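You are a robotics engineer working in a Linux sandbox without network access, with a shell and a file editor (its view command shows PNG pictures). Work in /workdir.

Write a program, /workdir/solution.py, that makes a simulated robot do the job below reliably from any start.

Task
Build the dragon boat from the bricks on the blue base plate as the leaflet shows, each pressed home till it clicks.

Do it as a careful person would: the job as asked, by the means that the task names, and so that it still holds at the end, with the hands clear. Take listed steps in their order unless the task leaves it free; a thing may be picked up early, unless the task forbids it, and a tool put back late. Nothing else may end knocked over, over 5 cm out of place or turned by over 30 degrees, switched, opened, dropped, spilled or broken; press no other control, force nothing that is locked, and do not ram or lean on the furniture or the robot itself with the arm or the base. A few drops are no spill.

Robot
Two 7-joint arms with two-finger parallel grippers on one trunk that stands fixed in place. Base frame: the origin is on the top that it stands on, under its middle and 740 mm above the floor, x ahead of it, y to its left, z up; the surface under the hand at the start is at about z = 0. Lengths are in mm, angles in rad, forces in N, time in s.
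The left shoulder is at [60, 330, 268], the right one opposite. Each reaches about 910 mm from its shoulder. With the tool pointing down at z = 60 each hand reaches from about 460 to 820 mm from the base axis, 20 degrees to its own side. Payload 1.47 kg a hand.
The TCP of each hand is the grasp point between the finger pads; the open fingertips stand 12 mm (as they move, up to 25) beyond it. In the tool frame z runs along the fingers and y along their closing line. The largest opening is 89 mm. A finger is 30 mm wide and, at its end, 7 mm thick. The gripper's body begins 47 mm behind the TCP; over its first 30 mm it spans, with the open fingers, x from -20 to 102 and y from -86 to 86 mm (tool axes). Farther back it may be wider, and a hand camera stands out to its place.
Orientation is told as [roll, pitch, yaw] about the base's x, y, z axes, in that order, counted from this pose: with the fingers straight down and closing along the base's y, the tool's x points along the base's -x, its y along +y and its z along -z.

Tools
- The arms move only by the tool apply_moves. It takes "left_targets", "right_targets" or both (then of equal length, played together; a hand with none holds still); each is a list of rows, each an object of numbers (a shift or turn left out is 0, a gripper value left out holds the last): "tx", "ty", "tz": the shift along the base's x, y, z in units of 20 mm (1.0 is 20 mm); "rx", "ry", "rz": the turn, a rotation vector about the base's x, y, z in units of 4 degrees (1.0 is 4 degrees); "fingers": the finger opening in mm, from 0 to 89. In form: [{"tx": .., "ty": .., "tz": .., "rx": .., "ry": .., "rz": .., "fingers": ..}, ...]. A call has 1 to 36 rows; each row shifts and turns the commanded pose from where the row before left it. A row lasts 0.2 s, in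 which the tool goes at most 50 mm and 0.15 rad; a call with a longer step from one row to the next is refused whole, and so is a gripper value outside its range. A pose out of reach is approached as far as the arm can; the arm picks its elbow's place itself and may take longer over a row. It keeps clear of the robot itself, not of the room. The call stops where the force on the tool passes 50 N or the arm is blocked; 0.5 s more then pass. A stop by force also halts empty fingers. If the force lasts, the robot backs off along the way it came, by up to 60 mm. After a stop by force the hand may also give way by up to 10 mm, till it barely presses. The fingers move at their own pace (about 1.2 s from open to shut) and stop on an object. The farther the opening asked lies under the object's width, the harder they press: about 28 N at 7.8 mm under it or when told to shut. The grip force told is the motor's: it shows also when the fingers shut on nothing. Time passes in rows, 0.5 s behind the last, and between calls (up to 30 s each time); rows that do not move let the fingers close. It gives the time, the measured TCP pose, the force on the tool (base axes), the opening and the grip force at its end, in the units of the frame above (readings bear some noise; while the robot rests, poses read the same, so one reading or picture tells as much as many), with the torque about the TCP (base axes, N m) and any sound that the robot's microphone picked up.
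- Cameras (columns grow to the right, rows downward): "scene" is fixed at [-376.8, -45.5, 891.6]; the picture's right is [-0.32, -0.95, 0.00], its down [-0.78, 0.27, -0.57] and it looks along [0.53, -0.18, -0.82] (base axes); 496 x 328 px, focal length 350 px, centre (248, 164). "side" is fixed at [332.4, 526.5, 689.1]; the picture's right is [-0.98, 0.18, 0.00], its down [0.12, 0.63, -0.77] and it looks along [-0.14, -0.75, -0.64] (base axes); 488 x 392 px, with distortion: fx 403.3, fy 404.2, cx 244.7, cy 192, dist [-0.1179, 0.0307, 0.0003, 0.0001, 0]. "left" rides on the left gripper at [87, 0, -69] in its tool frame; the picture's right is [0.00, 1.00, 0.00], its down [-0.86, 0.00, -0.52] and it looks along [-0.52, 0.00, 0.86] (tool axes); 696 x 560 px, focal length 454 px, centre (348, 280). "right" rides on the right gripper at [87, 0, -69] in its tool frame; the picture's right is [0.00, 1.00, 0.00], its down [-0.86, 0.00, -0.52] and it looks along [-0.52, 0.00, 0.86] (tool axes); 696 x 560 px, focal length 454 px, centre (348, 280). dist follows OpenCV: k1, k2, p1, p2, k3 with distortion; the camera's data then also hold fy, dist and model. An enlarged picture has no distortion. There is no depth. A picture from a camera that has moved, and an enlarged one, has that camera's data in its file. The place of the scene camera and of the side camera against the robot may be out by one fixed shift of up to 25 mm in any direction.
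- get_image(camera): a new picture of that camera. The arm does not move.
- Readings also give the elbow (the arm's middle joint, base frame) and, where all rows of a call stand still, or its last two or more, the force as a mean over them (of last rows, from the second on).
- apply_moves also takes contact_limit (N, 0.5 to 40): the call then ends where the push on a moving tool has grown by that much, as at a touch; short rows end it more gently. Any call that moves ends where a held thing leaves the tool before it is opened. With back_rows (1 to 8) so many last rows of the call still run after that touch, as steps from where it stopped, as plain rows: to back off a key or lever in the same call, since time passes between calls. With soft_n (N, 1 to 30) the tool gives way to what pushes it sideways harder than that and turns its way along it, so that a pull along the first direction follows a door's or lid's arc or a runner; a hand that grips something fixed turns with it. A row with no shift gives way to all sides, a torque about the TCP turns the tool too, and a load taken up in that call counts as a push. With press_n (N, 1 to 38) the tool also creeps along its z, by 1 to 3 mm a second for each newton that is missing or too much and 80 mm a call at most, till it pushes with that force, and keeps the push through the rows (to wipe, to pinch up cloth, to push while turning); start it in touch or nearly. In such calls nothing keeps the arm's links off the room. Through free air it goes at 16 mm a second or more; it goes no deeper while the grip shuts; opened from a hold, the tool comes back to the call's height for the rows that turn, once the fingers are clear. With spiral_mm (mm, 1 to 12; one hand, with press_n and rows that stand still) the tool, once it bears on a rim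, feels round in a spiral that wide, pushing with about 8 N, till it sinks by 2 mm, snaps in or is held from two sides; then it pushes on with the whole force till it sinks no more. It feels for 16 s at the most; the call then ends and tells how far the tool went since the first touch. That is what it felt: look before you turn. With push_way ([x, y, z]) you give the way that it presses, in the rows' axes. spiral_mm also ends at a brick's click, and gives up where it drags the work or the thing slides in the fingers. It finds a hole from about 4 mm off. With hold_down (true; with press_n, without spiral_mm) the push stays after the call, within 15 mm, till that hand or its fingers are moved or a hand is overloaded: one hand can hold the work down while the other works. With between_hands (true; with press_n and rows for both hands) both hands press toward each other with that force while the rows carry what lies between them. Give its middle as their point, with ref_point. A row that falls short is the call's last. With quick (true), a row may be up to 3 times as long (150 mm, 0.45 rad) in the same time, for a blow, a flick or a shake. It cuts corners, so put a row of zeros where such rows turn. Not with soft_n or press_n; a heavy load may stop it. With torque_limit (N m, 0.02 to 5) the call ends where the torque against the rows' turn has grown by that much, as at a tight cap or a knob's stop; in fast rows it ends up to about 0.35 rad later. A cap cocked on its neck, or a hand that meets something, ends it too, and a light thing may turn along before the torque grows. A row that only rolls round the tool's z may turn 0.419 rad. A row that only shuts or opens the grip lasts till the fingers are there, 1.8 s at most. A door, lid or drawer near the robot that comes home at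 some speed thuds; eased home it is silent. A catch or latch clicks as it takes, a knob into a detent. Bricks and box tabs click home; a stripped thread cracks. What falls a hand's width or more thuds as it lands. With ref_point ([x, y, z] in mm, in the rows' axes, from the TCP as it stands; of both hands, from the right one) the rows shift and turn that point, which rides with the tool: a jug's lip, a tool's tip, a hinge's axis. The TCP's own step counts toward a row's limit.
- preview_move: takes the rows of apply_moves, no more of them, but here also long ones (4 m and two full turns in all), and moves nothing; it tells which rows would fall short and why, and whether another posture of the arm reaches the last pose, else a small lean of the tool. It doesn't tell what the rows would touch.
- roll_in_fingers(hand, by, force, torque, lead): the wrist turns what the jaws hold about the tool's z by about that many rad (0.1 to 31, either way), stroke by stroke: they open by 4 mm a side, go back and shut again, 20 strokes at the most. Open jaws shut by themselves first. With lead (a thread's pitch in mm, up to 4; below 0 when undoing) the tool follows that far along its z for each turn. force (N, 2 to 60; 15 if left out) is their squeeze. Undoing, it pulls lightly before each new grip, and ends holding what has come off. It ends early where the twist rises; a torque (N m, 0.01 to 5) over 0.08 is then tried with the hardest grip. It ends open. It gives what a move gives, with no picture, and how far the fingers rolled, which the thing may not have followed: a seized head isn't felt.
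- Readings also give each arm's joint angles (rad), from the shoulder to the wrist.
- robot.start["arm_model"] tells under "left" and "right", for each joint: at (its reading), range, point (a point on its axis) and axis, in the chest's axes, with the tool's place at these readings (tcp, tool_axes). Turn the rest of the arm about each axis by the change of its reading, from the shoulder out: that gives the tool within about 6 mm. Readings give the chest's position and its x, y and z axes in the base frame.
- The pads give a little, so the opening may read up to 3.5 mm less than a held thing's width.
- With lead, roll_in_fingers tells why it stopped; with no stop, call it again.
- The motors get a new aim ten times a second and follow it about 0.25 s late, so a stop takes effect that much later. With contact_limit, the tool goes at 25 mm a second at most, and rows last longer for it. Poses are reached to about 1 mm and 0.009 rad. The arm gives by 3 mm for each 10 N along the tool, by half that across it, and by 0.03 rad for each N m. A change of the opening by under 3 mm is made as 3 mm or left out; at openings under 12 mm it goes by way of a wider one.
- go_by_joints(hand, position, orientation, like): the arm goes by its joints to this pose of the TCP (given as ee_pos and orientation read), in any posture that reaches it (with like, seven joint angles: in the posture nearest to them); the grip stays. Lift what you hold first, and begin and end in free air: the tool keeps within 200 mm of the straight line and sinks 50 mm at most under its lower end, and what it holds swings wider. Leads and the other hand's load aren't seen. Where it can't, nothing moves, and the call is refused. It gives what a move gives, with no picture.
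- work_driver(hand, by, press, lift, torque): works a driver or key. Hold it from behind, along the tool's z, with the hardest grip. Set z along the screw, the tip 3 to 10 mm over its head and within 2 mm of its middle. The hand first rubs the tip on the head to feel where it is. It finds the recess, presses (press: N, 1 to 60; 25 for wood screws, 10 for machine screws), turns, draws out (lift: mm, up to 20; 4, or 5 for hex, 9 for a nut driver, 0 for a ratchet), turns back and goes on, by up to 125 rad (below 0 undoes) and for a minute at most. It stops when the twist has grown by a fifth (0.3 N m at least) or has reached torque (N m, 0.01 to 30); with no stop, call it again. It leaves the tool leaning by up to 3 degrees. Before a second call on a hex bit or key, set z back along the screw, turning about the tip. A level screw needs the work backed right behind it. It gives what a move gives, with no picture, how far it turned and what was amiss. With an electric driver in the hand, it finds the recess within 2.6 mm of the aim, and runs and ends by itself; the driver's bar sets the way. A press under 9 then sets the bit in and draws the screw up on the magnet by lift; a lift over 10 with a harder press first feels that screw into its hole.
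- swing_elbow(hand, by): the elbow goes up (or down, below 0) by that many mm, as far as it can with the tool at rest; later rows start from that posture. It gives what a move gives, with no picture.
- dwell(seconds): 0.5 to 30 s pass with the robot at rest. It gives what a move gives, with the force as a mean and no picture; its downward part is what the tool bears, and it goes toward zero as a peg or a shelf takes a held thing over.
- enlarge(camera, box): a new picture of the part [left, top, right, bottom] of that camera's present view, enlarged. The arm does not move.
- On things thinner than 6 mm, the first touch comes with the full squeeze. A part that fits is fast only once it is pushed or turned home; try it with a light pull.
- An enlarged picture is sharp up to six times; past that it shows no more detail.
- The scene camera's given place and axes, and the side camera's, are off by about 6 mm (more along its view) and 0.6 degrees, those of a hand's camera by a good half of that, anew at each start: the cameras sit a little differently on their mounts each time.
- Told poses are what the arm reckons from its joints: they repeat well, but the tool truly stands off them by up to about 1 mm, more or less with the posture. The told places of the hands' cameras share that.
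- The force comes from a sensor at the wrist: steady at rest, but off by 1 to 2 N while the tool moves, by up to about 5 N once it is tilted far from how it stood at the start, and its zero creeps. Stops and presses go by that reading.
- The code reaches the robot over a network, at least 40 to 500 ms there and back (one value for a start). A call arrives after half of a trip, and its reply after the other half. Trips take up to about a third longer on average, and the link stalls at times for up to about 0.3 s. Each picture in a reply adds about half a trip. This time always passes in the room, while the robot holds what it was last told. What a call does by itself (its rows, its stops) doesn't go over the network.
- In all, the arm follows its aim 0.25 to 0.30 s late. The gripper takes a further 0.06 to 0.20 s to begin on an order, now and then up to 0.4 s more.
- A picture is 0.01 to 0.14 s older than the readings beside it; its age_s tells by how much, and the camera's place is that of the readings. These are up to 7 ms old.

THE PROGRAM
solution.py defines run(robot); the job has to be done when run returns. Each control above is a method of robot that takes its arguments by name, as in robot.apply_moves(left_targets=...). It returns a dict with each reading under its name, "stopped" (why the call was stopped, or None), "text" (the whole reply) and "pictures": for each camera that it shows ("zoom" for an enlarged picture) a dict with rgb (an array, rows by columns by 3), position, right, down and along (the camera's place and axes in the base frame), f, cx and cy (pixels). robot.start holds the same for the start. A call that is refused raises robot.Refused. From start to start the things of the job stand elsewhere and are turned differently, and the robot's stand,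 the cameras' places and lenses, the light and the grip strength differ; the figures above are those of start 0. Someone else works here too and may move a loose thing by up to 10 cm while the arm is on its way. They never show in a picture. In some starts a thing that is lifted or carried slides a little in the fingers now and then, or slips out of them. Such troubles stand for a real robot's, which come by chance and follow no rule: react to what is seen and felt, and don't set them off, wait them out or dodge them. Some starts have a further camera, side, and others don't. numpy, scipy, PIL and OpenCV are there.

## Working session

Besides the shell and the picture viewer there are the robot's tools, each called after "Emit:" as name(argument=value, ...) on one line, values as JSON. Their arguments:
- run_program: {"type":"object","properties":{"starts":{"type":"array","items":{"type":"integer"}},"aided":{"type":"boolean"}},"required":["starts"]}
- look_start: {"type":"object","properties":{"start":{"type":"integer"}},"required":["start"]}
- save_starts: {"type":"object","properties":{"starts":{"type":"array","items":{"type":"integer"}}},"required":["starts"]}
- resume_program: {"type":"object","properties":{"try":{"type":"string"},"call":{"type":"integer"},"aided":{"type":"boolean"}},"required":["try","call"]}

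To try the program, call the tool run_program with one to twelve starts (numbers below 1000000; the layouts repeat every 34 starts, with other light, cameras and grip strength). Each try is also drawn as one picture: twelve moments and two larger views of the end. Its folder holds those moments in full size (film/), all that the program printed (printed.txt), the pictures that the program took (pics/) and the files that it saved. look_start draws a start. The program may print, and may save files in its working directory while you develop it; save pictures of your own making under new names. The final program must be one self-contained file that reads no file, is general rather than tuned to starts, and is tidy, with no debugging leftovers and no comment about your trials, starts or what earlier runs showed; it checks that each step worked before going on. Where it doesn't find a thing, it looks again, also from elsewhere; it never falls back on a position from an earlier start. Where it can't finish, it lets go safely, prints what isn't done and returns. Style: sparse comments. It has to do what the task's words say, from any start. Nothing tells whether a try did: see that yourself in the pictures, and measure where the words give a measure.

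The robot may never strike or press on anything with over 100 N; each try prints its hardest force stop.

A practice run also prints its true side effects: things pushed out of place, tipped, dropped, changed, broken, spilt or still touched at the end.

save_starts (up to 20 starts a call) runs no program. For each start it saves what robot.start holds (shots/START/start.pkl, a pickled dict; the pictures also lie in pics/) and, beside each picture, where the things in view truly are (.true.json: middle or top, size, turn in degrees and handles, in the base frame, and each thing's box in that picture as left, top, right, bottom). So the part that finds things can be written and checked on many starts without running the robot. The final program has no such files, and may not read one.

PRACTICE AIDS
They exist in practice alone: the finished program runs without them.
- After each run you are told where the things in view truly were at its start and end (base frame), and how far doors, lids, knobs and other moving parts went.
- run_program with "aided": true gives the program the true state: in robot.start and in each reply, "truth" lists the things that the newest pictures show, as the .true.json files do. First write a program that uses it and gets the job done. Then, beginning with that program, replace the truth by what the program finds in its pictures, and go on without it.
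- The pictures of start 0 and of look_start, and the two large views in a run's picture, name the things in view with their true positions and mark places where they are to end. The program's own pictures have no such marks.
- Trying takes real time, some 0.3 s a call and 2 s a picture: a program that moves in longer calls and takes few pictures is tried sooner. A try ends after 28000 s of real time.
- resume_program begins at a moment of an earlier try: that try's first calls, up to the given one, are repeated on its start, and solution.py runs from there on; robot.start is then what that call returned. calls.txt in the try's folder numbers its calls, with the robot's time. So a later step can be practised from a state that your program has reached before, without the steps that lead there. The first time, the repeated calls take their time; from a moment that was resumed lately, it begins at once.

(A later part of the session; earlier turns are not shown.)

```bash
cd /workdir && cat src/d_chain.py src/e_room.py src/f_mount.py
```

```text
class Chain:
    """The kinematics of one arm, for many postures at once."""

    def __init__(self, model, chest):
        self.at = np.array(model["at"], float)
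        self.low, self.high = np.array(model["range"], float).T
        self.points = carry(chest, model["point"])
        self.axes = unit(np.array(model["axis"], float) @ chest[:3, :3].T)
        self.tool = chest @ pose(model["tcp"], Rotation.from_matrix(np.array(model["tool_axes"]).T).as_matrix())
        self.shoulder = self.points[0]
        self.cross = np.array([np.cross(axis, np.eye(3)).T for axis in self.axes])

    def links(self, postures):
        """How each link has moved from where the model tells it: (postures, 7, 4, 4)."""
        angles = (postures - self.at)[..., None, None]
        axes = np.eye(3) + np.sin(angles) * self.cross + (1 - np.cos(angles)) * (self.cross @ self.cross)
        result = np.tile(np.eye(4), (len(postures), 7, 1, 1))
        result[..., :3, :3] = axes
        result[..., :3, 3] = self.points - (axes @ self.points[..., None])[..., 0]
        for joint in range(1, 7):
            result[:, joint] = result[:, joint - 1] @ result[:, joint]
        return result

    def tools(self, postures):
        return self.links(postures)[:, 6] @ self.tool

    def solve(self, goals, seeds, rounds=22):
        """Postures near the seeds that bring the tool to the goals, and which of them do."""
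        postures = np.array(seeds, float)
        free = self.high - self.low > 6
        for left in range(rounds, -1, -1):
            links = self.links(postures)
            tools = links[:, 6] @ self.tool
            spins = Rotation.from_matrix(goals[:, :3, :3] @ tools[:, :3, :3].transpose(0, 2, 1)).as_rotvec()
            errors = np.c_[(goals - tools)[:, :3, 3] / 300, spins]
            if not left or norm(errors).max() < 1e-3:
                break
            axes = (links[..., :3, :3] @ self.axes[..., None])[..., 0]
            points = (links[..., :3, :3] @ self.points[..., None])[..., 0] + links[..., :3, 3]
            rates = np.concatenate([np.cross(axes, tools[:, None, :3, 3] - points) / 300, axes], 2)
            pull = np.linalg.solve(rates.transpose(0, 2, 1) @ rates + 2e-3 * np.eye(6), errors[..., None])
            steps = (rates @ pull)[..., 0]
            postures += steps / np.maximum(1, np.abs(steps).max(1, keepdims=True) / 0.5)
            postures = np.where(free, postures, postures.clip(self.low + 0.05, self.high - 0.05))
        inside = ((postures > self.low + 0.04) & (postures < self.high - 0.04)).all(1)
        return postures, (norm(errors) < 4e-3) & inside

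    def reach(self, goals, twists=(0, -0.6, 0.6)):
        """For each goal and each twist of the elbow: a posture, and whether it gets there."""
        goals = np.repeat(goals, len(twists), 0)
        wrists = goals[:, :3, 3] - 250 * goals[:, :3, 2] - self.shoulder
        bend = np.clip((700 - norm(wrists)) / 500, 0, 1)
        seeds = np.zeros((len(goals), 7))
        seeds[:, 2] = np.resize(twists, len(goals))
        seeds[:, 0] = np.arctan2(wrists[:, 1], wrists[:, 0]) * self.axes[0, 2] - seeds[:, 2]
        seeds[:, 1], seeds[:, 3], seeds[:, 5] = 0.9 - 1.2 * bend, 1.1 + 1.6 * bend, 1.1
        between = self.tools(seeds)[:, :3, :3].transpose(0, 2, 1) @ goals[:, :3, :3]
        seeds[:, 6] = np.arctan2(between[:, 1, 0], between[:, 0, 0]) * np.sign(self.axes[6] @ self.tool[:3, 2])
        postures, _ = self.solve(goals, seeds)
        postures[:, ::2] = wrap(postures[:, ::2])
        postures, good = self.solve(goals, postures, 0)
        return postures.reshape(-1, len(twists), 7), good.reshape(-1, len(twists))


def block(frame, low, high, radius=0.0):
    """An obstacle: a box whose outline is grown by radius round its z."""
    low, high = np.array(low, float), np.array(high, float)
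    return frame @ pose((low + high) / 2), (high - low) / 2, radius


def rod(start, end, radius, cap=0.7):
    along = unit(np.subtract(end, start))
    side = unit(np.cross(along, X if abs(along[0]) < 0.9 else Y))
    frame = pose(start, np.c_[side, np.cross(along, side), along])
    return block(frame, -Z * radius * cap, Z * (norm(np.subtract(end, start)) + radius * cap), radius)


def part_blocks(shape, at, exact=False):
    """A brick as obstacles: one hull, or its body and each stud."""
    half, radius = (np.zeros(2), shape.half[0]) if shape.form == "round" else (shape.half, 0.0)
    blocks = [block(at, np.r_[-half, 0], np.r_[half, shape.tall + (0 if exact else STUD_TALL)], radius)]
    return blocks + [block(at, stud - Z * STUD_TALL, stud, STUD_R) for stud in shape.studs if exact]


def gaps(spheres, blocks, most=60.0):
    """For each set of spheres (sets, spheres, 4): the gap to the nearest obstacle."""
    flat_spheres = spheres.reshape(-1, 4).astype(np.float32)
    result = np.full(len(flat_spheres), most, np.float32)
    lows, highs = (flat_spheres[:, :3].T + sign * (flat_spheres[:, 3] + most) for sign in (-1, 1))
    for frame, half, radius in blocks:
        extent = np.abs(frame[:3, :3]) @ (half + [radius, radius, 0])
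        near = (lows < (frame[:3, 3] + extent)[:, None]) & (highs > (frame[:3, 3] - extent)[:, None])
        near = np.flatnonzero(near[0] & near[1] & near[2])
        if len(near):
            out = np.abs((flat_spheres[near, :3] - frame[:3, 3]) @ frame[:3, :3]) - half
            across = norm(out[:, :2].clip(0)) + out[:, :2].max(1).clip(None, 0) - radius
            gap = np.hypot(across.clip(0), out[:, 2].clip(0)) + np.maximum(across, out[:, 2]).clip(None, 0)
            result[near] = np.minimum(result[near], gap - flat_spheres[near, 3])
    return result.reshape(spheres.shape[:2]).min(1)


def beads(start, end, radius):
    """Spheres (x, y, z, radius) that fill a rod."""
    count = int(np.ceil(norm(np.subtract(end, start)) / radius * 1.2)) + 1
    return np.linspace(np.r_[start, radius], np.r_[end, radius], count)


def link_rods(chain):
    """The arm's links as rods: the link, both ends and the radius. The two arms are mirror images."""
    shoulder, _, upper, elbow, wrist, _, flange = chain.points
    axes = chain.axes * -np.sign(shoulder[1])
    forearm = axes[4] * np.sign(axes[4] @ (wrist - elbow))
    knee = wrist - forearm * (forearm @ (wrist - elbow))
    crown = flange - chain.tool[:3, 2] * 97
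    middle = shoulder + 0.45 * (upper - shoulder)
    return [
        (1, shoulder, shoulder + 85 * axes[1], 50),
        (1, shoulder + 85 * axes[1], middle + 75 * axes[1], 50),
        (2, middle, upper, 48),
        (2, elbow, elbow - 60 * axes[3], 52),
        (3, elbow - 60 * axes[3], knee + 70 * forearm - 45 * axes[3], 48),
        (4, knee + 55 * forearm, wrist - 110 * forearm, 50),
        (4, wrist - 110 * forearm - 12 * axes[5], wrist - 38 * axes[5], 48),
        (5, wrist + 15 * axes[5], crown, 46),
        (5, crown, flange, 43),
    ]


def hand_spheres(opening):
    """Spheres round the fingers, the gripper's body and the camera, in the tool frame."""
    inner, tip = opening / 2, tip_reach(opening)
    fingers = [(x, inner + 3.3, tip - z, 4.2) for x in (-11.8, -4, 4, 11.8) for z in (4.2, 11)]
    fingers += [(x, inner + 6, tip - z, 8.5) for x in (-7.5, 7.5) for z in (21, 32)]
    half = np.r_[fingers, beads((0, inner + 12, tip - 46), (0, 40 + 0.68 * inner, tip - 70), 16),
                 [(0, 32, -68, 23), (12, 20, -88, 32), (-8, 20, -88, 32), (0, 16, -122, 40)]]
    extras = [(0, 0, -68, 23), (92, 0, -78, 23), (-42, 0, -100, 24)]
    return np.r_[half, half * [1, -1, 1, 1], extras, beads((72, 0, -98), (45, 0, -118), 12)]


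def carry_spheres(frames, spheres):
    """Spheres moved by frames (sets, 1 or spheres, 4, 4)."""
    middles = (frames[..., :3, :3] @ spheres[:, :3, None])[..., 0] + frames[..., :3, 3]
    return np.concatenate([middles, np.broadcast_to(spheres[:, 3:], middles.shape[:2] + (1,))], 2)


HOME = np.eye(4)
MAST = [block(HOME, (0, 0, 0), (0, 0, 45), 51), block(HOME, (0, 0, 0), (0, 0, 80), 42),
        block(HOME, (-115, -34, 75), (78, 34, 118)), rod((0, 0, 105), (-135, -28, 700), 25, 0),
        block(HOME, (-215, -120, 640), (-45, 80, 900))]
TABLE = block(HOME, (-2000, -2000, -200), (2000, 2000, 0))


OWN_MARGIN, OTHER_MARGIN = 30.0, 55.0


def stand_blocks(shoulder, margin=0.0):
    """An arm's column with its foot and plug."""
    foot = flat(*shoulder[:2])
    return [block(foot, (0, 0, 0), (0, 0, 300 + margin), 52 + margin), block(foot, (0, 0, 0), (0, 0, 12), 65),
            block(foot, (-92, -32, 0), (0, 32, 55))]
def finger_edges(opening):
    """Samples of the fingers' outline in the tool frame: point, tangent, bright side."""
    tip, inner = tip_reach(opening), opening / 2
    rows = []
    for side in (1, -1):
        rows += [((16, side * (inner + 6.7), tip - z), Z, side * Y) for z in np.linspace(4, 11, 8)]
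        rows += [((16, side * (inner + y), tip - 3.0), Y, Z) for y in np.linspace(3.2, 6, 8)]
        rows += [((x, side * inner, tip - 1.5), X, -side * Y) for x in np.linspace(-10, 10, 8)]
        rows += [((-14.75, side * inner, tip - z), Z, -side * Y) for z in np.linspace(5, 22, 8)]
    return np.array(rows, float)


def fit_mount(shots, mount):
    """The camera's pose in the tool frame, from pictures of the fingers, and how well it fits."""
    def views_from(camera):
        return [View(picture, camera, np.eye(4), opening) for picture, opening in shots]

    outlines = [finger_edges(opening) for _, opening in shots]
    shifts = grid(span(9, 0.6), span(9, 0.6), span(9, 1.5)) @ mount[:3, :3].T
    scores = 0
    for view, edges in zip(views_from(mount), outlines):
        _, normals, ring = edge_normals(view, edges)
        pixels = view.project(edges[:, :1] - shifts)
        scores = scores + np.tanh(edge_strength(view, pixels, normals[:, None], ring, 2.0) / 0.5).mean(0)
    fitted = shifted(mount, shifts[scores.argmax()])
    stiffness = np.diag(1 / np.array([6, 6, 6, 0.002, 0.002, 0.002]) ** 2)
    for reach in (6, 4, 3, 2, 2):
        jacobian, misses, weight = [], [], []
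        for view, edges in zip(views_from(fitted), outlines):
            normals, miss, trust = find_edges(view, edges, reach)
            rates = pixel_rates(view, edges[:, 0], normals)
            jacobian.append(-np.c_[rates, np.cross(edges[:, 0] - view.eye, rates)])
            misses.append(miss)
            weight.append(trust)
        jacobian, misses, weight = map(np.concatenate, (jacobian, misses, weight))
        weighted = jacobian.T * weight / (1 + (2 * misses / reach) ** 2)
        drift = np.r_[fitted[:3, 3] - mount[:3, 3], turn_of(fitted @ inverse(mount))]
        step = np.linalg.solve(weighted @ jacobian + stiffness, weighted @ misses - stiffness @ drift)
        fitted = pose(fitted[:3, 3] + step[:3], turn(step[3:]) @ fitted[:3, :3])
    return fitted, float(((weight > 0.3) & (np.abs(misses) < 1.2)).mean())


def camera_of(picture):
    axes = np.c_[picture["right"], picture["down"], picture["along"]]
    return pose(picture["position"], Rotation.from_matrix(axes).as_matrix())
```

```bash
cd /workdir && cat src/g_arm.py src/h_model.py
```

```text
SWING = np.array([12, 12, 8, 10, 4, 4, 2])


class Arm:
    """One arm with its gripper and camera; both arms share the readings and the count of sounds."""

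    def __init__(self, robot, side, readings, heard):
        self.robot, self.side, self.readings, self.heard = robot, side, readings, heard
        chest = pose(readings["chest position"], np.array(readings["chest axes"]).T)
        self.chain = Chain(readings["arm_model"][side], chest)
        self.rods = link_rods(self.chain)
        strings = [beads(*ends) for _, *ends in self.rods]
        self.spheres = np.concatenate(strings)
        self.riders = np.repeat([link for link, *_ in self.rods], [len(string) for string in strings])
        self.rest = np.array([0.2 * np.sign(self.chain.shoulder[1] * self.chain.axes[0, 2]), -0.2, 0, 0.9, 0, 2.0, 0])
        self.aim = self.tool
        self.blank = readings["pictures"][side]
        self.mount = self.told_mount = inverse(self.tool) @ camera_of(self.blank)
        self.load = self.held = self.width = None

    def read(self, name):
        return np.array(self.readings[f"{self.side}_{name}"], float)

    @property
    def tool(self):
        return pose(self.read("ee_pos"), Rotation.from_euler("xyz", self.read("orientation")).as_matrix() @ DOWN)

    @property
    def offset(self):
        return self.tool[:3, 3] - self.aim[:3, 3]

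    @property
    def opening(self):
        return float(self.read("opening"))

    @property
    def joints(self):
        return self.read("joint angles")

    def call(self, name, **arguments):
        try:
            reply = getattr(self.robot, name)(**arguments)
        except self.robot.Refused as refusal:
            self.aim = self.tool
            raise Refusal(f"the robot refused a move: {refusal}") from None
        self.readings.update({key: value for key, value in reply.items() if key != "pictures"})
        watch(self, name, reply)
        for line in reply["text"].split("\n"):
            if line.startswith("heard"):
                self.heard.update({sound: line.count(sound) for sound in ("click", "pop")})
        if self.load is not None and self.opening < self.width - 4.5:
            self.aim, self.load = self.tool, None
            raise Trouble("the brick slipped out of the fingers")
        return reply

    def play(self, rows, **options):
        """Tells whether the rows ran to their end."""
        for first in range(0, len(rows), 36):
            if self.call("apply_moves", **{f"{self.side}_targets": rows[first:first + 36]}, **options)["stopped"]:
                self.aim = self.tool
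                return False
        return True

    def rows(self, goals, step):
        found = []
        for goal in goals:
            shift, spin = goal[:3, 3] - self.aim[:3, 3], turn_of(goal @ inverse(self.aim))
            count = int(max(1, np.ceil(norm(shift) / step), np.ceil(norm(spin) / 0.12)))
            values = np.r_[shift / 20, np.degrees(spin) / 4] / count
            found += [dict(zip(("tx", "ty", "tz", "rx", "ry", "rz"), values.tolist())) for _ in range(count)]
            self.aim = goal
        return found

    def move(self, *goals, step=25.0):
        """Go straight through poses of the tool, in free air."""
        far = norm(goals[-1][:3, 3] - self.aim[:3, 3]) > 2
        if not self.play(self.rows(goals, step)) or norm(self.offset) > 8:
            self.aim = self.tool
            raise Blocked("the hand did not get there")
        self.aim = shifted(self.aim, 0.4 * far * self.offset)

    def feel(self, goal, limit, step=8.0):
        """Go toward a pose; tells whether the hand got there without a touch."""
        return self.play(self.rows([goal], step), contact_limit=limit)

    def shift(self, by):
        self.move(shifted(self.aim, by))

    def nudge(self, goal):
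        """A small move against something; gives the force on the tool."""
        if not self.play(self.rows([goal], 1.5)):
            raise Blocked("the hand was stopped")
        return self.read("ft_force")

    def sink(self, by, aside=0.0):
        return self.nudge(shifted(self.aim, aside - Z * by))

    def weigh(self):
        self.call("dwell", seconds=1.5)
        return self.read("mean force")

    def grip(self, opening):
        self.play([{"fingers": float(np.clip(opening, 0, 89))}, {}])

    def release(self, opening):
        self.load = None
        self.grip(opening)

    def look(self, around=None):
        """A picture from the hand; with points given, enlarged to hold them."""
        if around is None:
            picture = self.call("get_image", camera=self.side)["pictures"][self.side]
        else:
            plain = self.view_from(self.tool)
            pixels = plain.project(around).clip(0, plain.size)
            half = np.minimum(np.maximum(np.ptp(pixels, axis=0), plain.size / 6), plain.size) / 2
            middle = np.clip((pixels.min(0) + pixels.max(0)) / 2, half, plain.size - half)
            box = np.r_[middle - half, middle + half].astype(int).tolist()
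            picture = self.call("enlarge", camera=self.side, box=box)["pictures"]["zoom"]
        return View(picture, self.tool @ self.mount, self.tool, self.opening)

    def view_from(self, tool, opening=None):
        """The geometry of a picture that would be taken at a pose of the tool."""
        return View(self.blank, tool @ self.mount, tool, self.opening if opening is None else opening)

    def calibrate(self):
        """Find how the camera truly sits, from the look of the fingers."""
        shots = []
        for opening in (45, 89):
            self.grip(opening)
            shots.append((self.call("get_image", camera=self.side)["pictures"][self.side], self.opening))
        fitted, agreement = fit_mount(shots, self.told_mount)
        if agreement > 0.7:
            self.mount = fitted
        return agreement > 0.7

    def blocks(self, posture, margin=OTHER_MARGIN):
        """The arm in a posture, as obstacles from the shoulder to the hand."""
        links = self.chain.links(posture[None])[0]
        tool = links[6] @ self.chain.tool
        rods = [rod(*carry(links[link], ends), radius + margin, 0.8) for link, *ends, radius in self.rods]
        return rods + [block(tool, (-40, -60, -165), (90, 60, 30 + margin), 25 + margin)]

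    def lookouts(self):
        """Postures in which the camera looks down from high up."""
        swing, lift, bend, pitch = grid(span(2.8, 0.35), [-0.7, -0.3, 0.1, 0.45], [1.0, 1.35, 1.7], [0.15, 0.55, 0.95]).T
        still = 0 * swing
        postures = np.c_[swing, lift, still, bend, still, np.pi - pitch - lift - bend, still]
        heights = (self.chain.tools(postures) @ self.mount)[:, 2, 3]
        inside = ((postures > self.chain.low + 0.06) & (postures < self.chain.high - 0.06)).all(1)
        return postures[inside & (heights > 570) & (heights < 800)]

    def clearance(self, postures, blocks, opening, loaded=False):
        """For each posture: the gap from the arm to the obstacles and to itself."""
        links = self.chain.links(postures)
        hand = hand_spheres(opening)
        if loaded and self.load is not None:
            cells = self.load.shape.cells + self.load.shape.middle
            hand = np.r_[hand, np.c_[carry(self.held, cells), np.full(len(cells), 11.5)]]
        spheres = np.concatenate([carry_spheres(links[:, self.riders], self.spheres),
                                  carry_spheres(links[:, 6:] @ self.chain.tool, hand)], 1)
        riders = np.r_[self.riders, np.full(len(hand), 6)]
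        upper, outer = spheres[:, riders < 3][:, :-4], spheres[:, riders > 4]
        outer = outer[:, outer[0, :, 3] > 20]
        own = norm(upper[:, :, None, :3] - outer[:, None, :, :3]) - upper[:, :, None, 3] - outer[:, None, :, 3]
        stand = gaps(spheres[:, riders > 5], stand_blocks(self.chain.shoulder, OWN_MARGIN))
        stand = np.minimum(stand, gaps(spheres[:, riders > 3], stand_blocks(self.chain.shoulder)))
        return np.minimum.reduce([gaps(spheres, blocks), stand, own.min((1, 2)) + 8])

    def route(self, goal, blocks):
        """Postures through which the arm gets to the goal with room to spare, or None."""
        def room(postures):
            return self.clearance(postures, blocks + [TABLE], self.opening, loaded=True)

        def toward(first, last):
            """How far the arm gets on the line between two postures."""
            line = np.linspace(first, last, int(np.abs((last - first) * SWING).sum()) + 3)
            wanted = np.minimum(20, (least + 2 * norm((line[:, None] - ends) * SWING)).min(1))
            blocked = np.flatnonzero(room(line) < wanted)
            return (line[max(0, blocked[0] - 2)], False) if len(blocked) else (last, True)

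        def grow(tree, target):
            nearest = min(tree, key=lambda path: norm((path[-1] - target) * SWING))
            reached, arrived = toward(nearest[-1], target)
            tree.append(nearest + [reached])
            return tree[-1], arrived

        ends = np.array([self.joints, goal])
        least = room(ends) - 2
        trees, random = [[[ends[0]]], [[ends[1]]]], np.random.default_rng(0)
        for count in range(1200):
            near, far = trees[count % 2], trees[1 - count % 2]
            target = near[0][0]
            if count:
                target = target + random.uniform(-0.5, 1) * (far[0][0] - target)
                target += random.normal(0, 1, 7) * [1, 1, 0.7, 1, 0.4, 0.8, 1.5] * min(1.0, 0.2 + count / 100)
            if count > 30 and count % 4 < 2:
                target = near[0][0] + random.choice([0, 0, random.random()]) * (far[0][0] - near[0][0])
                lift, bend, pitch = random.uniform([-1.3, 0.6, -0.6], [0.1, 3.0, 0.5])
                target[1:6] = lift, 0, bend, 0, np.pi - lift - bend - pitch
            out, _ = grow(near, target.clip(self.chain.low + 0.05, self.chain.high - 0.05))
            back, arrived = grow(far, out[-1])
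            if arrived:
                path, short = (out + back[::-1])[::1 - 2 * (count % 2)], [ends[0]]
                while path:
                    last = next((k for k in range(len(path) - 1, 0, -1) if toward(short[-1], path[k])[1]), 0)
                    short, path = short + [path[last]], path[last + 1:]
                return short[1:]
        return None

    def travel(self, goal, blocks):
        """Go by the joints to a posture."""
        route = self.route(goal, blocks)
        if route is None:
            raise Blocked("there is no free way for the arm")
        last = self.joints
        for via in route:
            stops = np.linspace(last, via, int(np.abs(via - last)[:6].max() / 0.9) + 2)
            for first, last in zip(stops, stops[1:]):
                self.swing(first, last)

    def swing(self, first, last):
        """One piece of a route; where the robot refuses it, it is tried in halves."""
        tool = self.chain.tools(last[None])[0]
        angles = Rotation.from_matrix(tool[:3, :3] @ DOWN).as_euler("xyz")
        try:
            reply = self.call("go_by_joints", hand=self.side, position=tool[:3, 3].tolist(),
                              orientation=angles.tolist(), like=last.tolist())
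        except Refusal as refusal:
            note("REFUSED", refusal, self.joints, first, last, self.tool[:3, 3], tool[:3, 3])
            if np.abs(last - first).max() < 0.2:
                raise
            self.swing(first, (first + last) / 2)
            return self.swing((first + last) / 2, last)
        self.aim = self.tool if reply["stopped"] else tool
        if reply["stopped"]:
            raise Blocked(f"the arm was stopped on its way: {reply['stopped']}")

    def approaches(self, tools, blocks, opening, back, twists=(0, -0.6, 0.6)):
        """For each pose of the tool: the cost of coming in along the fingers, and the posture to begin in."""
        postures, good = self.chain.reach(tools, twists)
        postures, good = postures.reshape(-1, 7), good.ravel()
        goals = np.repeat(tools, len(twists), 0)
        gap, margin = np.full(len(goals), 60.0), np.full(len(goals), 1.0)
        for distance in (0, 0.15 * back, 0.5 * back, back):
            live = np.flatnonzero(good)
            if not len(live):
                break
            postures[live], good[live] = self.chain.solve(goals[live] @ pose(-Z * distance), postures[live])
            gap[live] = np.minimum(gap[live], self.clearance(postures[live], blocks, opening))
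            limits = np.minimum(postures[live] - self.chain.low, self.chain.high - postures[live])
            margin[live] = np.minimum(margin[live], np.minimum(limits.min(1), postures[live, 3] - 0.45))
            good &= (gap > 0.3) & (margin > 0.05)
        cost = 3 * np.exp(-gap.clip(0) / 8) + 3 * np.exp(-margin.clip(0) / 0.12) + 0.4 * np.abs(postures[:, 2])
        cost += 3 * (np.abs(postures[:, 0] + postures[:, 2]) - 1.6).clip(0)
        cost = np.where(good, cost, np.inf).reshape(len(tools), -1)
        best = cost.argmin(1) + np.arange(len(tools)) * len(twists)
        return cost.min(1), postures[best]


# The leaflet's bricks in order: name, column and row of the middle, level, quarter turns.
LEAFLET = [
    ("red two-by-four", 3.5, 2.5, 0, 0), ("red two-by-four", 7.5, 2.5, 0, 0),
    ("red two-by-three", 1, 2.5, 1, 0), ("red two-by-three", 9, 2.5, 1, 0),
    ("yellow round", 5.5, 2.5, 1, 0),
    ("brown one-by-six", 3, 2.5, 1, 1), ("brown one-by-six", 7, 2.5, 1, 1),
    ("green slope", 0.5, 2.5, 2, 0),
    ("green two-by-two", 9.5, 2.5, 2, 0),
    ("green two-by-three", 10, 2.5, 3, 0),
    ("orange slope", 8.5, 2.5, 4, 2),
    ("white round", 10, 2, 4, 0), ("white round", 10, 3, 4, 0),
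]
LEANS = ((0,), (-0.2, 0.2), (-0.4, 0.4), (-0.6, 0.6), (-0.85, 0.85))
TIP_HALF = 16.0


class Grip:
    """A way to hold or press a brick: the tool's pose in the brick's frame, and what speaks against it."""

    def __init__(self, tool, width, cost=0.0, span=None):
        self.tool, self.width, self.cost, self.span = tool, width, cost, span
        self.by_stud = width == 2 * STUD_R


def grip_at(point, heading, lean, width, cost):
    """The grip with the fingertips at a point, leaning about their closing line; below 0 the camera comes low."""
    cost += 6 * abs(lean) + 8 * max(0, lean - 0.3) + 35 * max(0, -lean - 0.2)
    tips = flat(*point + Z * (TIP_HALF - 4) * np.sin(abs(lean)), heading)
    return Grip(tips @ pose(axes=turn(Y * lean) @ DOWN) @ pose(-Z * tip_reach(width)), width, cost)


def body_grips(shape, middle, leans, widest, height):
    """Ways to hold a brick by two sides, near a point of it, with the fingertips at a height."""
    found = []
    for quarter in range(4):
        across = quarter % 2
        length, width = shape.half[across], 2 * shape.half[1 - across]
        if width > widest or (across and shape.form == "slope"):
            continue
        along = turn(Z * quarter * np.pi / 2) @ X
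        for offset in (0, -9.5, 9.5, -35, 35):
            place = middle @ along + offset
            if abs(place) < length + 2 and (abs(offset) < 10 or length > 40):
                cost = abs(offset) / 12 + 0.5 * (offset < -10) + 0.02 * (width - 16) - 0.01 * length
                found += [grip_at(place * along + Z * height, quarter * np.pi / 2, lean, width, cost) for lean in leans]
    return found


class Step:
    """One brick of the model: its place on the plate, and the studs that take it."""

    def __init__(self, name, column, row, level, quarters, earlier):
        self.name, self.shape = name, SHAPES[name]
        self.at = flat((column - 5.5) * PITCH, (row - 2.5) * PITCH, PLATE_TALL + level * TALL, quarters * np.pi / 2)
        back = inverse(self.at)
        studs = np.concatenate([carry(back, PLATE.studs)] + [carry(back @ step.at, step.shape.studs) for step in earlier])
        studs -= Z * STUD_TALL
        self.support = studs[(np.abs(studs) < np.r_[self.shape.half, 1]).all(1)]
        self.bearing = self.support.mean(0)
        beside = [carry(back @ step.at, step.shape.cells) for step in earlier] + [np.zeros((0, 3))]
        offsets = (self.shape.cells[:, None] - np.concatenate(beside)).reshape(-1, 3)
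        offsets = offsets[np.abs(norm(offsets) - PITCH) < 1]
        self.crowded, self.away = len(offsets) > 0, np.sign(offsets.sum(0).round())
        self.on = [step for step in earlier if step.carries(self)]
        # Pressing a brick down would lever off one under it that reaches far out past its own studs.
        levers = [(self.bearing - carry(back @ step.at, step.bearing)) * [1, 1, 0] for step in self.on if len(step.support) < 3]
        self.overhang = sum((unit(lever) for lever in levers if norm(lever) > 20), 0 * Z)
        self.overhung = self.overhang.any()

    def carries(self, step):
        studs = carry(inverse(self.at) @ step.at, step.support)
        return (norm(studs[:, None] + Z * STUD_TALL - self.shape.studs) < 1).any()

    def covers(self, step):
        """Whether this brick lies over the studs that hold another."""
        point = carry(inverse(self.at) @ step.at, step.bearing)
        return point[2] < -1 and (np.abs(point[:2]) < self.shape.half + 1).all()

    def grips(self, leans):
        """Ways to hold the brick while it is set down; the smallest is held by its stud."""
        if len(self.shape.cells) > 1:
            return body_grips(self.shape, self.bearing, [lean for lean in leans if -0.5 < lean < 0.7], 50, 7.0)
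        return [grip_at(11 * turn(Z * heading) @ X + Z * TALL, heading, lean, 2 * STUD_R, 6 * abs(lean))
                for heading in np.arange(8) * np.pi / 4 for lean in leans if abs(lean) < 0.3]

    def presses(self, leans):
        """Ways to press on the brick's studs with shut fingers."""
        top = self.bearing + Z * (TALL + STUD_TALL)
        return [grip_at(top + offset * turn(Z * heading) @ X, heading, lean, 0.0, abs(offset) / 9)
                for heading in np.arange(8) * np.pi / 4 for lean in leans
                for offset in ([-np.sign(lean) * (TIP_HALF - 4) * np.cos(lean)] if lean else [0, -9, 9])]

    def pinches(self):
        """Ways to squeeze the brick and the one under it together, from an upper edge to the far lower one."""
        found, half = [], self.shape.half[1]
        for side, flip, lean, tilt in grid([1, -1], [1, -1], [0.62, 0.54, 0.72], [0, -0.25, 0.25, -0.45, 0.45]):
            along = np.array([0, -side * np.sin(lean), -np.cos(lean)])
            across = np.array([0, -side * np.cos(lean), np.sin(lean)])
            tops = [(0, -side * half, TALL), (0, -side * (PITCH / 2 + STUD_R), TALL + STUD_TALL)]
            lower = np.array([-4, side * half, -TALL])
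            width = ((tops - lower) @ across).max()
            middle = pose(lower + across * (width / 2 + 1), np.c_[np.cross(flip * across, along), flip * across, along])
            tool = middle @ pose(axes=turn(Y * tilt)) @ pose(Z * (8.5 - tip_reach(width)))
            found.append(Grip(tool, width + 12 - 10 * abs(tilt), 25 * abs(lean - 0.62) + 14 * abs(tilt), width))
        return found


def model_steps():
    steps = []
    for entry in LEAFLET:
        steps.append(Step(*entry, steps))
    return steps


def variants(shape, at):
    """The poses that a brick can't be told apart in."""
    count = 12 if len(shape.cells) == 1 else shape.symmetry
    return [at @ flat(0, 0, 0, k * 2 * np.pi / count) for k in range(count)]


def leaflet_blocks(leaflet, shoulders):
    """The leaflet on its stand, the wall behind it and the ends of the table."""
    along = carry(inverse(leaflet), shoulders)[:, 0]
    page = leaflet @ PAGE
    return [block(page, (-214, -4, -8), (214, PAGE_SIZE[1] + 4, 5)), block(leaflet, (-214, -20, 0), (214, 100, 150)),
            block(leaflet, (-1500, 105, 0), (1500, 900, WALL_TALL)),
            block(leaflet, (-1500, -1500, 0), (min(-650, along.min() - 165), 900, WALL_TALL)),
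            block(leaflet, (max(760, along.max() + 250), -1500, 0), (1500, 600, 400))]


WALL_TALL = 520.0
PAGE_SIZE = (420.0, 297.0)
PAGE = pose((0, -96.5, 2), turn(X * np.radians(62)))
```

```bash
cd /workdir && cat src/k_scene.py src/l_search.py src/m_plan.py dbg.py e10.py e12.py
```

```text
class Brick:
    def __init__(self, name, at):
        self.name, self.shape, self.at = name, SHAPES[name], at


class Scene:
    """What is known of the table, and how the arms get about on it."""

    def __init__(self, robot):
        readings, self.heard = dict(robot.start), Counter()
        self.arms = [Arm(robot, side, readings, self.heard) for side in ("left", "right")]
        self.leaflet = self.plate = None
        self.built, self.loose = [(PLATE, HOME)], []
        self.goal, self.barred = None, []

    def other(self, arm):
        return self.arms[arm is self.arms[0]]

    def room(self):
        return [] if self.leaflet is None else leaflet_blocks(self.leaflet, [arm.chain.shoulder for arm in self.arms])

    def fixtures(self, arm):
        """Until the room is known, all that is low and not close round the arm's column counts as taken."""
        unknown = [block(flat(*arm.chain.shoulder[:2], 0, k * np.pi / 4), (195, -900, 0), (1200, 900, WALL_TALL - 15))
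                   for k in range(8)]
        return MAST + stand_blocks(self.other(arm).chain.shoulder, OTHER_MARGIN) + (self.room() or unknown)

    def blocks(self, arm, skip=None, level=None):
        """All obstacles for an arm while the other rests; bricks of the model at a level are drawn stud by stud."""
        other = self.other(arm)
        blocks = self.fixtures(arm) + other.blocks(other.rest)
        for brick in self.loose:
            blocks += part_blocks(brick.shape, brick.at) if brick is not skip else []
        for shape, at in self.built if self.plate is not None else []:
            blocks += part_blocks(shape, self.plate @ at, level is not None and abs(at[2, 3] - level) < 1)
        return blocks

    def screens(self, arm, posture):
        """What may stand between an arm's camera and the table."""
        other = self.other(arm)
        stands = stand_blocks(arm.chain.shoulder) + stand_blocks(other.chain.shoulder)
        return MAST + stands + self.room() + arm.blocks(posture, 0)[:6] + other.blocks(other.rest, 0)

    def look(self, arm, around=None):
        view = arm.look(around)
        view.screens = self.screens(arm, arm.joints)
        return view

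    def rest(self, arm):
        if np.abs(arm.joints - arm.rest).max() > 0.15:
            other = self.other(arm)
            arm.travel(arm.rest, self.blocks(arm) + other.blocks(other.joints))

    def travel(self, arm, posture):
        self.rest(self.other(arm))
        self.goal = (arm, posture)
        note("   go", arm.side, posture)
        arm.travel(posture, self.blocks(arm))

    def penalty(self, arm, posture):
        """What speaks against a posture that failed before."""
        return 8 * sum(owner is arm and np.abs(posture - failed)[:4].max() < 0.3 for owner, failed in self.barred)

    def rise(self):
        """Lift both hands over whatever stands in the room."""
        for arm in self.arms:
            arm.shift(Z * max(1, 335 - arm.tool[2, 3]))
        for arm in self.arms:
            foot = arm.chain.shoulder * [1, 1, 0]
            outward = unit(arm.tool[:3, 3] * [1, 1, 0] - foot)
            arm.move(pose(foot + 330 * outward + 570 * Z, arm.aim[:3, :3]))
        for arm in self.arms:
            self.rest(arm)

    def look_out(self, points, weights, arms):
        """Go to the lookout that shows most of the points; gives its arm, or None where none shows any."""
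        wanted = np.flatnonzero(weights > 0)
        wanted = wanted[::len(wanted) // 400 + 1]
        points, weights, best = points[wanted], weights[wanted], (0.0, None, None)
        for arm in arms:
            postures = arm.lookouts()
            postures = postures[arm.clearance(postures, self.blocks(arm), 89) > 22]
            views = [arm.view_from(tool) for tool in arm.chain.tools(postures)]
            worth = [weights * np.clip(800 / norm(points - view.eye), 0, 1.2) ** 2 for view in views]
            bounds = [value @ view.shows(points, 25) for value, view in zip(worth, views)]
            for k in np.argsort(bounds)[::-1]:
                if bounds[k] <= best[0]:
                    break
                views[k].screens = self.screens(arm, postures[k])
                gain = worth[k] @ views[k].shows(points, 25, 15) / (1 + self.penalty(arm, postures[k]))
                best = max(best, (gain, arm, postures[k]), key=lambda entry: entry[0])
        if best[1] is not None:
            self.travel(*best[1:])
        return best[1]


def settle(view, parts, frame, others=(), radius=2.5, slack=(5, 5, 5, 0.01, 0.01, 0.05), near=None):
    """Fit a frame that is known to a few millimetres: the frame, and the share of edges that agree."""
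    shifts = grid(span(radius, 0.5), span(radius, 0.5), span(min(radius, 2) * (slack[2] > 0.5), 1))
    frame, _ = sweep(view, parts, frame, moves_of(shifts), others, near)
    return refine(view, parts, frame, slack, others, near, reaches=(1.2, 1.0, 0.8, 0.6, 0.5, 0.5))[:2]


def room_round(shape, at, growth):
    return carry(at, shape.middle + (shape.outline - shape.middle) * growth)


def load_points(arm):
    return room_round(arm.load.shape, arm.tool @ arm.held, 1.25)


class Searcher(Scene):
    lead, plate_known = None, True

    def check_brick(self, arm, brick):
        view = arm.look(room_round(brick.shape, brick.at, 1.3))
        spin = 0.1 if len(brick.shape.cells) > 1 else 1e-4
        at, agreement = settle(view, [(brick.shape, HOME)], brick.at, radius=3.5, slack=(9, 9, 0.3, 0.002, 0.002, spin))
        note("brick", vec(inverse(brick.at) @ at), agreement)
        brick.at = flat(*at[:3, 3], yaw_of(at))

    def check_load(self, arm, view=None):
        view = view or arm.look(load_points(arm))
        shape, before = arm.load.shape, view.tool @ arm.held
        slack = (5, 5, 5, 0.02, 0.02, 0.03) if len(shape.cells) > 1 else (2, 2, 0.03, 0.001, 0.001, 1e-4)
        fits = [settle(view, [(shape, HOME)], before, radius=radius, slack=slack) for radius in (0, 1.5)]
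        if max(fit[1] for fit in fits) < 0.65 and len(shape.cells) > 1:
            shifts, turns = grid(span(9, 1), [0], span(9, 1)), span(0.3, 0.05)[:, None] * Y
            moves = inverse(arm.held) @ moves_of(shifts, turns, Z * 20) @ arm.held
            wide, _ = sweep(view, [(shape, HOME)], before, moves, blur_mm=0.8)
            fits.append(settle(view, [(shape, HOME)], wide, radius=1, slack=slack))
        at, agreement = max(fits, key=lambda fit: fit[1] + 0.03 * (fit is fits[0]))
        change = vec(inverse(view.tool) @ at @ inverse(arm.held))
        arm.held = inverse(view.tool) @ at
        note("load" if agreement > 0.62 and norm(change[:3]) < 2 else "LOAD", change, agreement, arm.opening)
        if agreement < 0.62: keep(view, arm, self, None)

    def check_model(self, arm):
        view = arm.look()
        others = [] if arm.load is None else [(arm.load.shape, view.tool @ arm.held)]
        at, agreement = settle(view, self.built, self.plate, others, radius=5)
        note("model", vec(inverse(self.plate) @ at), agreement)
        self.plate = flat(*at[:3, 3], yaw_of(at))


PICK_BACK, PLACE_BACK = 70.0, 75.0


def gape(grip):
    """The opening with which the fingers come down round a brick."""
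    return min(89, grip.width + (4 if grip.by_stud else 15))


class Plan:
    """An arm, the posture it begins in, and its grip on a brick at a pose."""

    def __init__(self, cost=np.inf, arm=None, brick=None, grip=None, at=None, posture=None):
        self.cost, self.arm, self.brick, self.grip, self.at, self.posture = cost, arm, brick, grip, at, posture


def cheapest(plans):
    return min(plans, key=lambda plan: plan.cost, default=Plan())


def ranked(plans, count):
    return sorted(plans, key=lambda plan: plan.cost)[:count]


def least_leaning(options):
    """The plans that options(leans) gives, with more and more lean as long as that may pay."""
    found = []
    for leans in LEANS:
        if cheapest(found).cost > 6 * abs(leans[0]) + 2:
            found += options(leans)
    return found


class Planner(Searcher):
    """Chooses arms, grips and postures."""

    def weigh(self, arm, plans, blocks, back, opening):
        """Add to each plan the cost of getting the hand there; keep those that can be done."""
        for width in {opening(plan.grip) for plan in plans}:
            group = [plan for plan in plans if opening(plan.grip) == width]
            tools = np.array([plan.at @ plan.grip.tool for plan in group])
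            for plan, cost, posture in zip(group, *arm.approaches(tools, blocks, width, back)):
                plan.cost, plan.posture = plan.cost + cost + self.penalty(arm, posture), posture
        return [plan for plan in plans if np.isfinite(plan.cost)]

    def placings(self, step, grips, arms=None):
        """Ways to reach a brick's place in the model with the grips."""
        at, found = shifted(self.plate @ step.at, Z * 2), []
        for arm in arms or self.arms:
            plans = [Plan(grip.cost, arm, None, grip, at) for grip in grips]
            found += self.weigh(arm, plans, self.blocks(arm, level=step.at[2, 3]), PLACE_BACK, lambda grip: grip.width + 2)
        return found

    def pickings(self, arm, brick, offers, poses=None):
        """Ways to take a brick by the grips of the offered plans."""
        plans = [Plan(offer.cost, arm, brick, offer.grip, at)
                 for at in poses or variants(brick.shape, brick.at) for offer in offers]
        return self.weigh(arm, plans, self.blocks(arm, skip=brick), PICK_BACK, gape)

    def choose_heading(self, steps):
        """The plate looks the same from both ends: let the boat head the way that is easier to build."""
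        totals, plates = [], variants(PLATE, self.plate)
        for self.plate in plates:
            costs = []
            for step in steps:
                costs.append(cheapest(least_leaning(lambda leans: self.placings(step, step.grips(leans)))).cost)
                self.built.append((step.shape, step.at))
                if step.overhung:
                    costs.append(cheapest(self.placings(step, step.pinches())).cost)
            del self.built[1:]
            totals.append(np.minimum(costs, 100).sum())
        self.plate = plates[int(np.argmin(totals))]
        note("heading", np.array(totals))

    def direct_plan(self, step, bricks):
        """The best way for one arm to take one of the bricks straight to its place."""
        def options(leans):
            offers = {arm: ranked(self.placings(step, step.grips(leans), [arm]), 8) for arm in self.arms}
            return [plan for arm in self.arms for brick in bricks for plan in self.pickings(arm, brick, offers[arm])]

        return cheapest(least_leaning(options))

    def downs(self, arm, brick, grip, arms):
        """Ways to set a brick down on a free spot that the arms reach with ease."""
        spots = carry(self.leaflet, grid(span(480, 40), np.arange(-560, -170, 40.0), [0]))
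        blocks = self.blocks(arm, skip=brick) + stand_blocks(arm.chain.shoulder)
        room = gaps(np.c_[spots + Z * 15, np.zeros(len(spots))][:, None], blocks, 150) - norm(brick.shape.half) - 32
        reaches = [norm(spots[:, :2] - each.chain.shoulder[:2]) for each in arms]
        awkward = sum(((reach - 430) / 200) ** 2 for reach in reaches) + np.exp(-room / 20) + 100 * (room < 0)
        awkward += 4 * (spots[:, 0] < 130)
        poses = [flat(*spot, yaw) for spot in spots[np.argsort(awkward)[:10]] for yaw in np.arange(12) * np.pi / 6]
        return ranked(self.pickings(arm, brick, [Plan(0.0, grip=grip)], poses), 12)

    def relay_plan(self, step, bricks):
        """The best way to move one of the bricks to where it can be taken to its place: a picking and a setting down."""
        def takes(leans):
            offers = [Plan(grip.cost, grip=grip) for grip in body_grips(step.shape, 0 * Z, leans, 66, 4.0)]
            return [plan for arm in self.arms for brick in bricks for plan in self.pickings(arm, brick, offers)]

        offers = least_leaning(lambda leans: self.placings(step, step.grips(leans)))
        placer = cheapest(offers).arm
        offers = ranked([offer for offer in offers if offer.arm is placer], 2)
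        for take in ranked(least_leaning(takes), 4) if offers else []:
            for down in self.downs(take.arm, take.brick, take.grip, (take.arm, placer)):
                again = cheapest(self.pickings(placer, take.brick, offers, variants(step.shape, down.at)))
                if again.cost < offers[0].cost + 2.5:
                    take.cost += down.cost + again.cost
                    return take, down
        return Plan(), None


np.set_printoptions(precision=2, suppress=True, linewidth=200)
LOG = open("log.txt", "w")
KEPT = [0]


def vec(t):
    return np.r_[t[:3, 3], np.degrees(turn_of(t))]


def note(*things):
    print(*[f"{t:.2f}" if isinstance(t, (float, np.floating)) else t for t in things], file=LOG, flush=True)


def keep(v, arm, job, step=None):
    import pickle
    KEPT[0] += 1
    pickle.dump(dict(rgb=cv2.imencode(".png", v.rgb)[1], f=v.f, centre=v.centre, camera=v.camera, tool=v.tool, opening=v.opening,
                     P=job.plate, held=arm.held, n=len(job.built) - 1), open(f"v{KEPT[0]:03d}.pkl", "wb"))
    note("   kept", KEPT[0])


def watch(arm, name, reply):
    lines = [l for l in reply["text"].split("\n") if l.startswith("heard")]
    if name == "dwell" and not KEPT[0]:
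        note([l for l in reply["text"].split("\n") if "force" in l], [k for k in reply if "force" in k])
    lines += [l for l in reply["text"].split("\n") if "leant" in l]
    if lines or reply["stopped"]:
        note("   !", arm.side, name, f't={reply["time_s"]:.0f}', lines, (reply["stopped"] or "")[:110], arm.tool[:3, 3], arm.opening)
import pickle
NAMES={'red two-by-four brick':'red two-by-four','red two-by-three brick':'red two-by-three','yellow round brick':'yellow round','brown one-by-six brick':'brown one-by-six','green two-by-two sloped brick':'green slope','green two-by-two brick':'green two-by-two','green two-by-three brick':'green two-by-three','orange two-by-two sloped brick':'orange slope','white round brick':'white round'}
def tpose(t): return flat(*t['centre'][:2],0,np.radians(t['yaw']))
DUMP=[0]
def dump(v,arm,tag):
    DUMP[0]+=1
    pickle.dump(dict(rgb=cv2.imencode(".png",v.rgb)[1],f=v.f,centre=v.centre,camera=v.camera,tool=v.tool,opening=v.opening,screens=v.screens,truth=arm.readings.get('truth'),side=arm.side,q=arm.joints),open(f"s{DUMP[0]:03d}_{tag}.pkl","wb"))
class Aided(Builder):
    def truth(self,arm,name,at):
        T=[t for t in arm.readings.get('truth',[]) if NAMES.get(t['name'],t['name'])==name and t['centre'][2]<14]
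        return tpose(min(T,key=lambda t:norm(t['centre'][:2]-at[:2,3]))) if T else None
    def check_brick(self,arm,brick):
        v=self.look(arm);t=self.truth(arm,brick.name,brick.at)
        if t is None or norm(t[:2,3]-brick.at[:2,3])>5:
            dump(v,arm,'moved');self.loose.remove(brick);self.lead=brick.at[:3,3];raise Trouble('the brick has been moved')
        super().check_brick(arm,brick)
    def check_model(self,arm):
        v=self.look(arm);t=self.truth(arm,'blue base plate',self.plate)
        if t is None or norm(t[:2,3]-self.plate[:2,3])>6:
            dump(v,arm,'platemoved');self.plate_known=False;self.lead=self.plate[:3,3];raise Trouble('the plate has been moved')
        super().check_model(arm)
    def missing(self,steps):
        return Counter(s.name for s in steps)-Counter(b.name for b in self.loose+[a.load for a in self.arms if a.load])
    def search(self,steps):
        if not self.missing(steps) and self.plate_known: return
        cells=carry(self.leaflet,grid(span(640,30),np.arange(-660,70,30.),[10]))
        cells=cells[gaps(np.c_[cells,0*cells[:,0]][:,None],self.room()+MAST+sum([stand_blocks(a.chain.shoulder) for a in self.arms],[]))>8]
        cells=cells[np.minimum(*[norm(cells-a.chain.shoulder*[1,1,0]) for a in self.arms])<820]
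        w=np.ones(len(cells)) if self.lead is None else 0.02+np.exp(-(norm(cells-self.lead)/130)**2)
        for k in range(8):
            try: arm=self.look_out(cells,w,self.arms)
            except Blocked as e: note('BLOCKED',e,self.goal[1]);self.barred.append(self.goal);continue
            if arm is None: break
            v=self.look(arm);dump(v,arm,'out');w[v.shows(cells,25,15)]=0;note('lookout',arm.side,arm.joints,(w>0).sum())
            for t in list(arm.readings['truth']):
                c=np.array(t['centre'],float)
                if not v.shows(c[None],10,10)[0]: continue
                if 'plate' in t['name'] and not self.plate_known:
                    at=tpose(t);self.plate_known=True
                    self.plate=at if self.plate is None else min(variants(PLATE,at),key=lambda p:norm(turn_of(inverse(p)@self.plate)))
                    dump(self.look(arm,c+grid([-125,125],[-125,125],[0])),arm,'zoomplate')
                elif t['name'] in NAMES and not any(norm(b.at[:2,3]-c[:2])<6 for b in self.loose):
                    if self.plate is not None and any(norm(carry(self.plate@at,sh.middle)-c)<7 for sh,at in self.built[1:]): continue
                    if any(a.load and norm(a.tool[:3,3]-c)<70 for a in self.arms): continue
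                    dump(self.look(arm,c+grid([-60,60],[-60,60],[0])),arm,'zoom')
                    if len(self.built)>1 or self.lead is not None: note('FOUND',{k:t[k] for k in t if k!='box'})
                    if t.get('tilt',0)>10 or c[2]>14: raise SystemError('tipped')
                    self.loose.append(Brick(NAMES[t['name']],tpose(t)))
            if not self.missing(steps) and self.plate_known: return
        raise SystemError(f'missing {self.missing(steps)}')
def run(robot):
    J=Aided(robot);J.plate_known=False;J.rise();L=[t for t in robot.start['truth'] if 'leaflet' in t['name']]
    for a in J.arms: note('cal',a.calibrate(),vec(inverse(a.told_mount)@a.mount));dump(J.look(a),a,'rest')
    zone=grid([330,450,570],span(400,100),[0,250])
    for a in J.arms:
        J.look_out(zone,np.ones(len(zone)),[a]);dump(J.look(a),a,'leaf');note('leaf',a.joints)
    J.leaflet=tpose(min(L,key=lambda t:norm(np.array(t['centre'][:2])-[500,0])))
    steps=model_steps();J.search(steps);J.choose_heading(steps)
    if BUILD:
        for k in range(len(steps)): J.do_step(steps,k)
    for a in J.arms: J.rest(a)
    for a in J.arms:
        pts=carry(J.plate,PLATE.corners);J.look_out(pts,np.ones(len(pts)),[a]) and dump(J.look(a,pts),a,'end')
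    note('END',[(NAMES.get(t['name'],t['name']),t['centre'][2],t.get('tilt')) for t in a.readings['truth'] if t['name'] in NAMES])
BUILD=True
LEAFLET[:]=[LEAFLET[k] for k in (0,2,5,7)]
```

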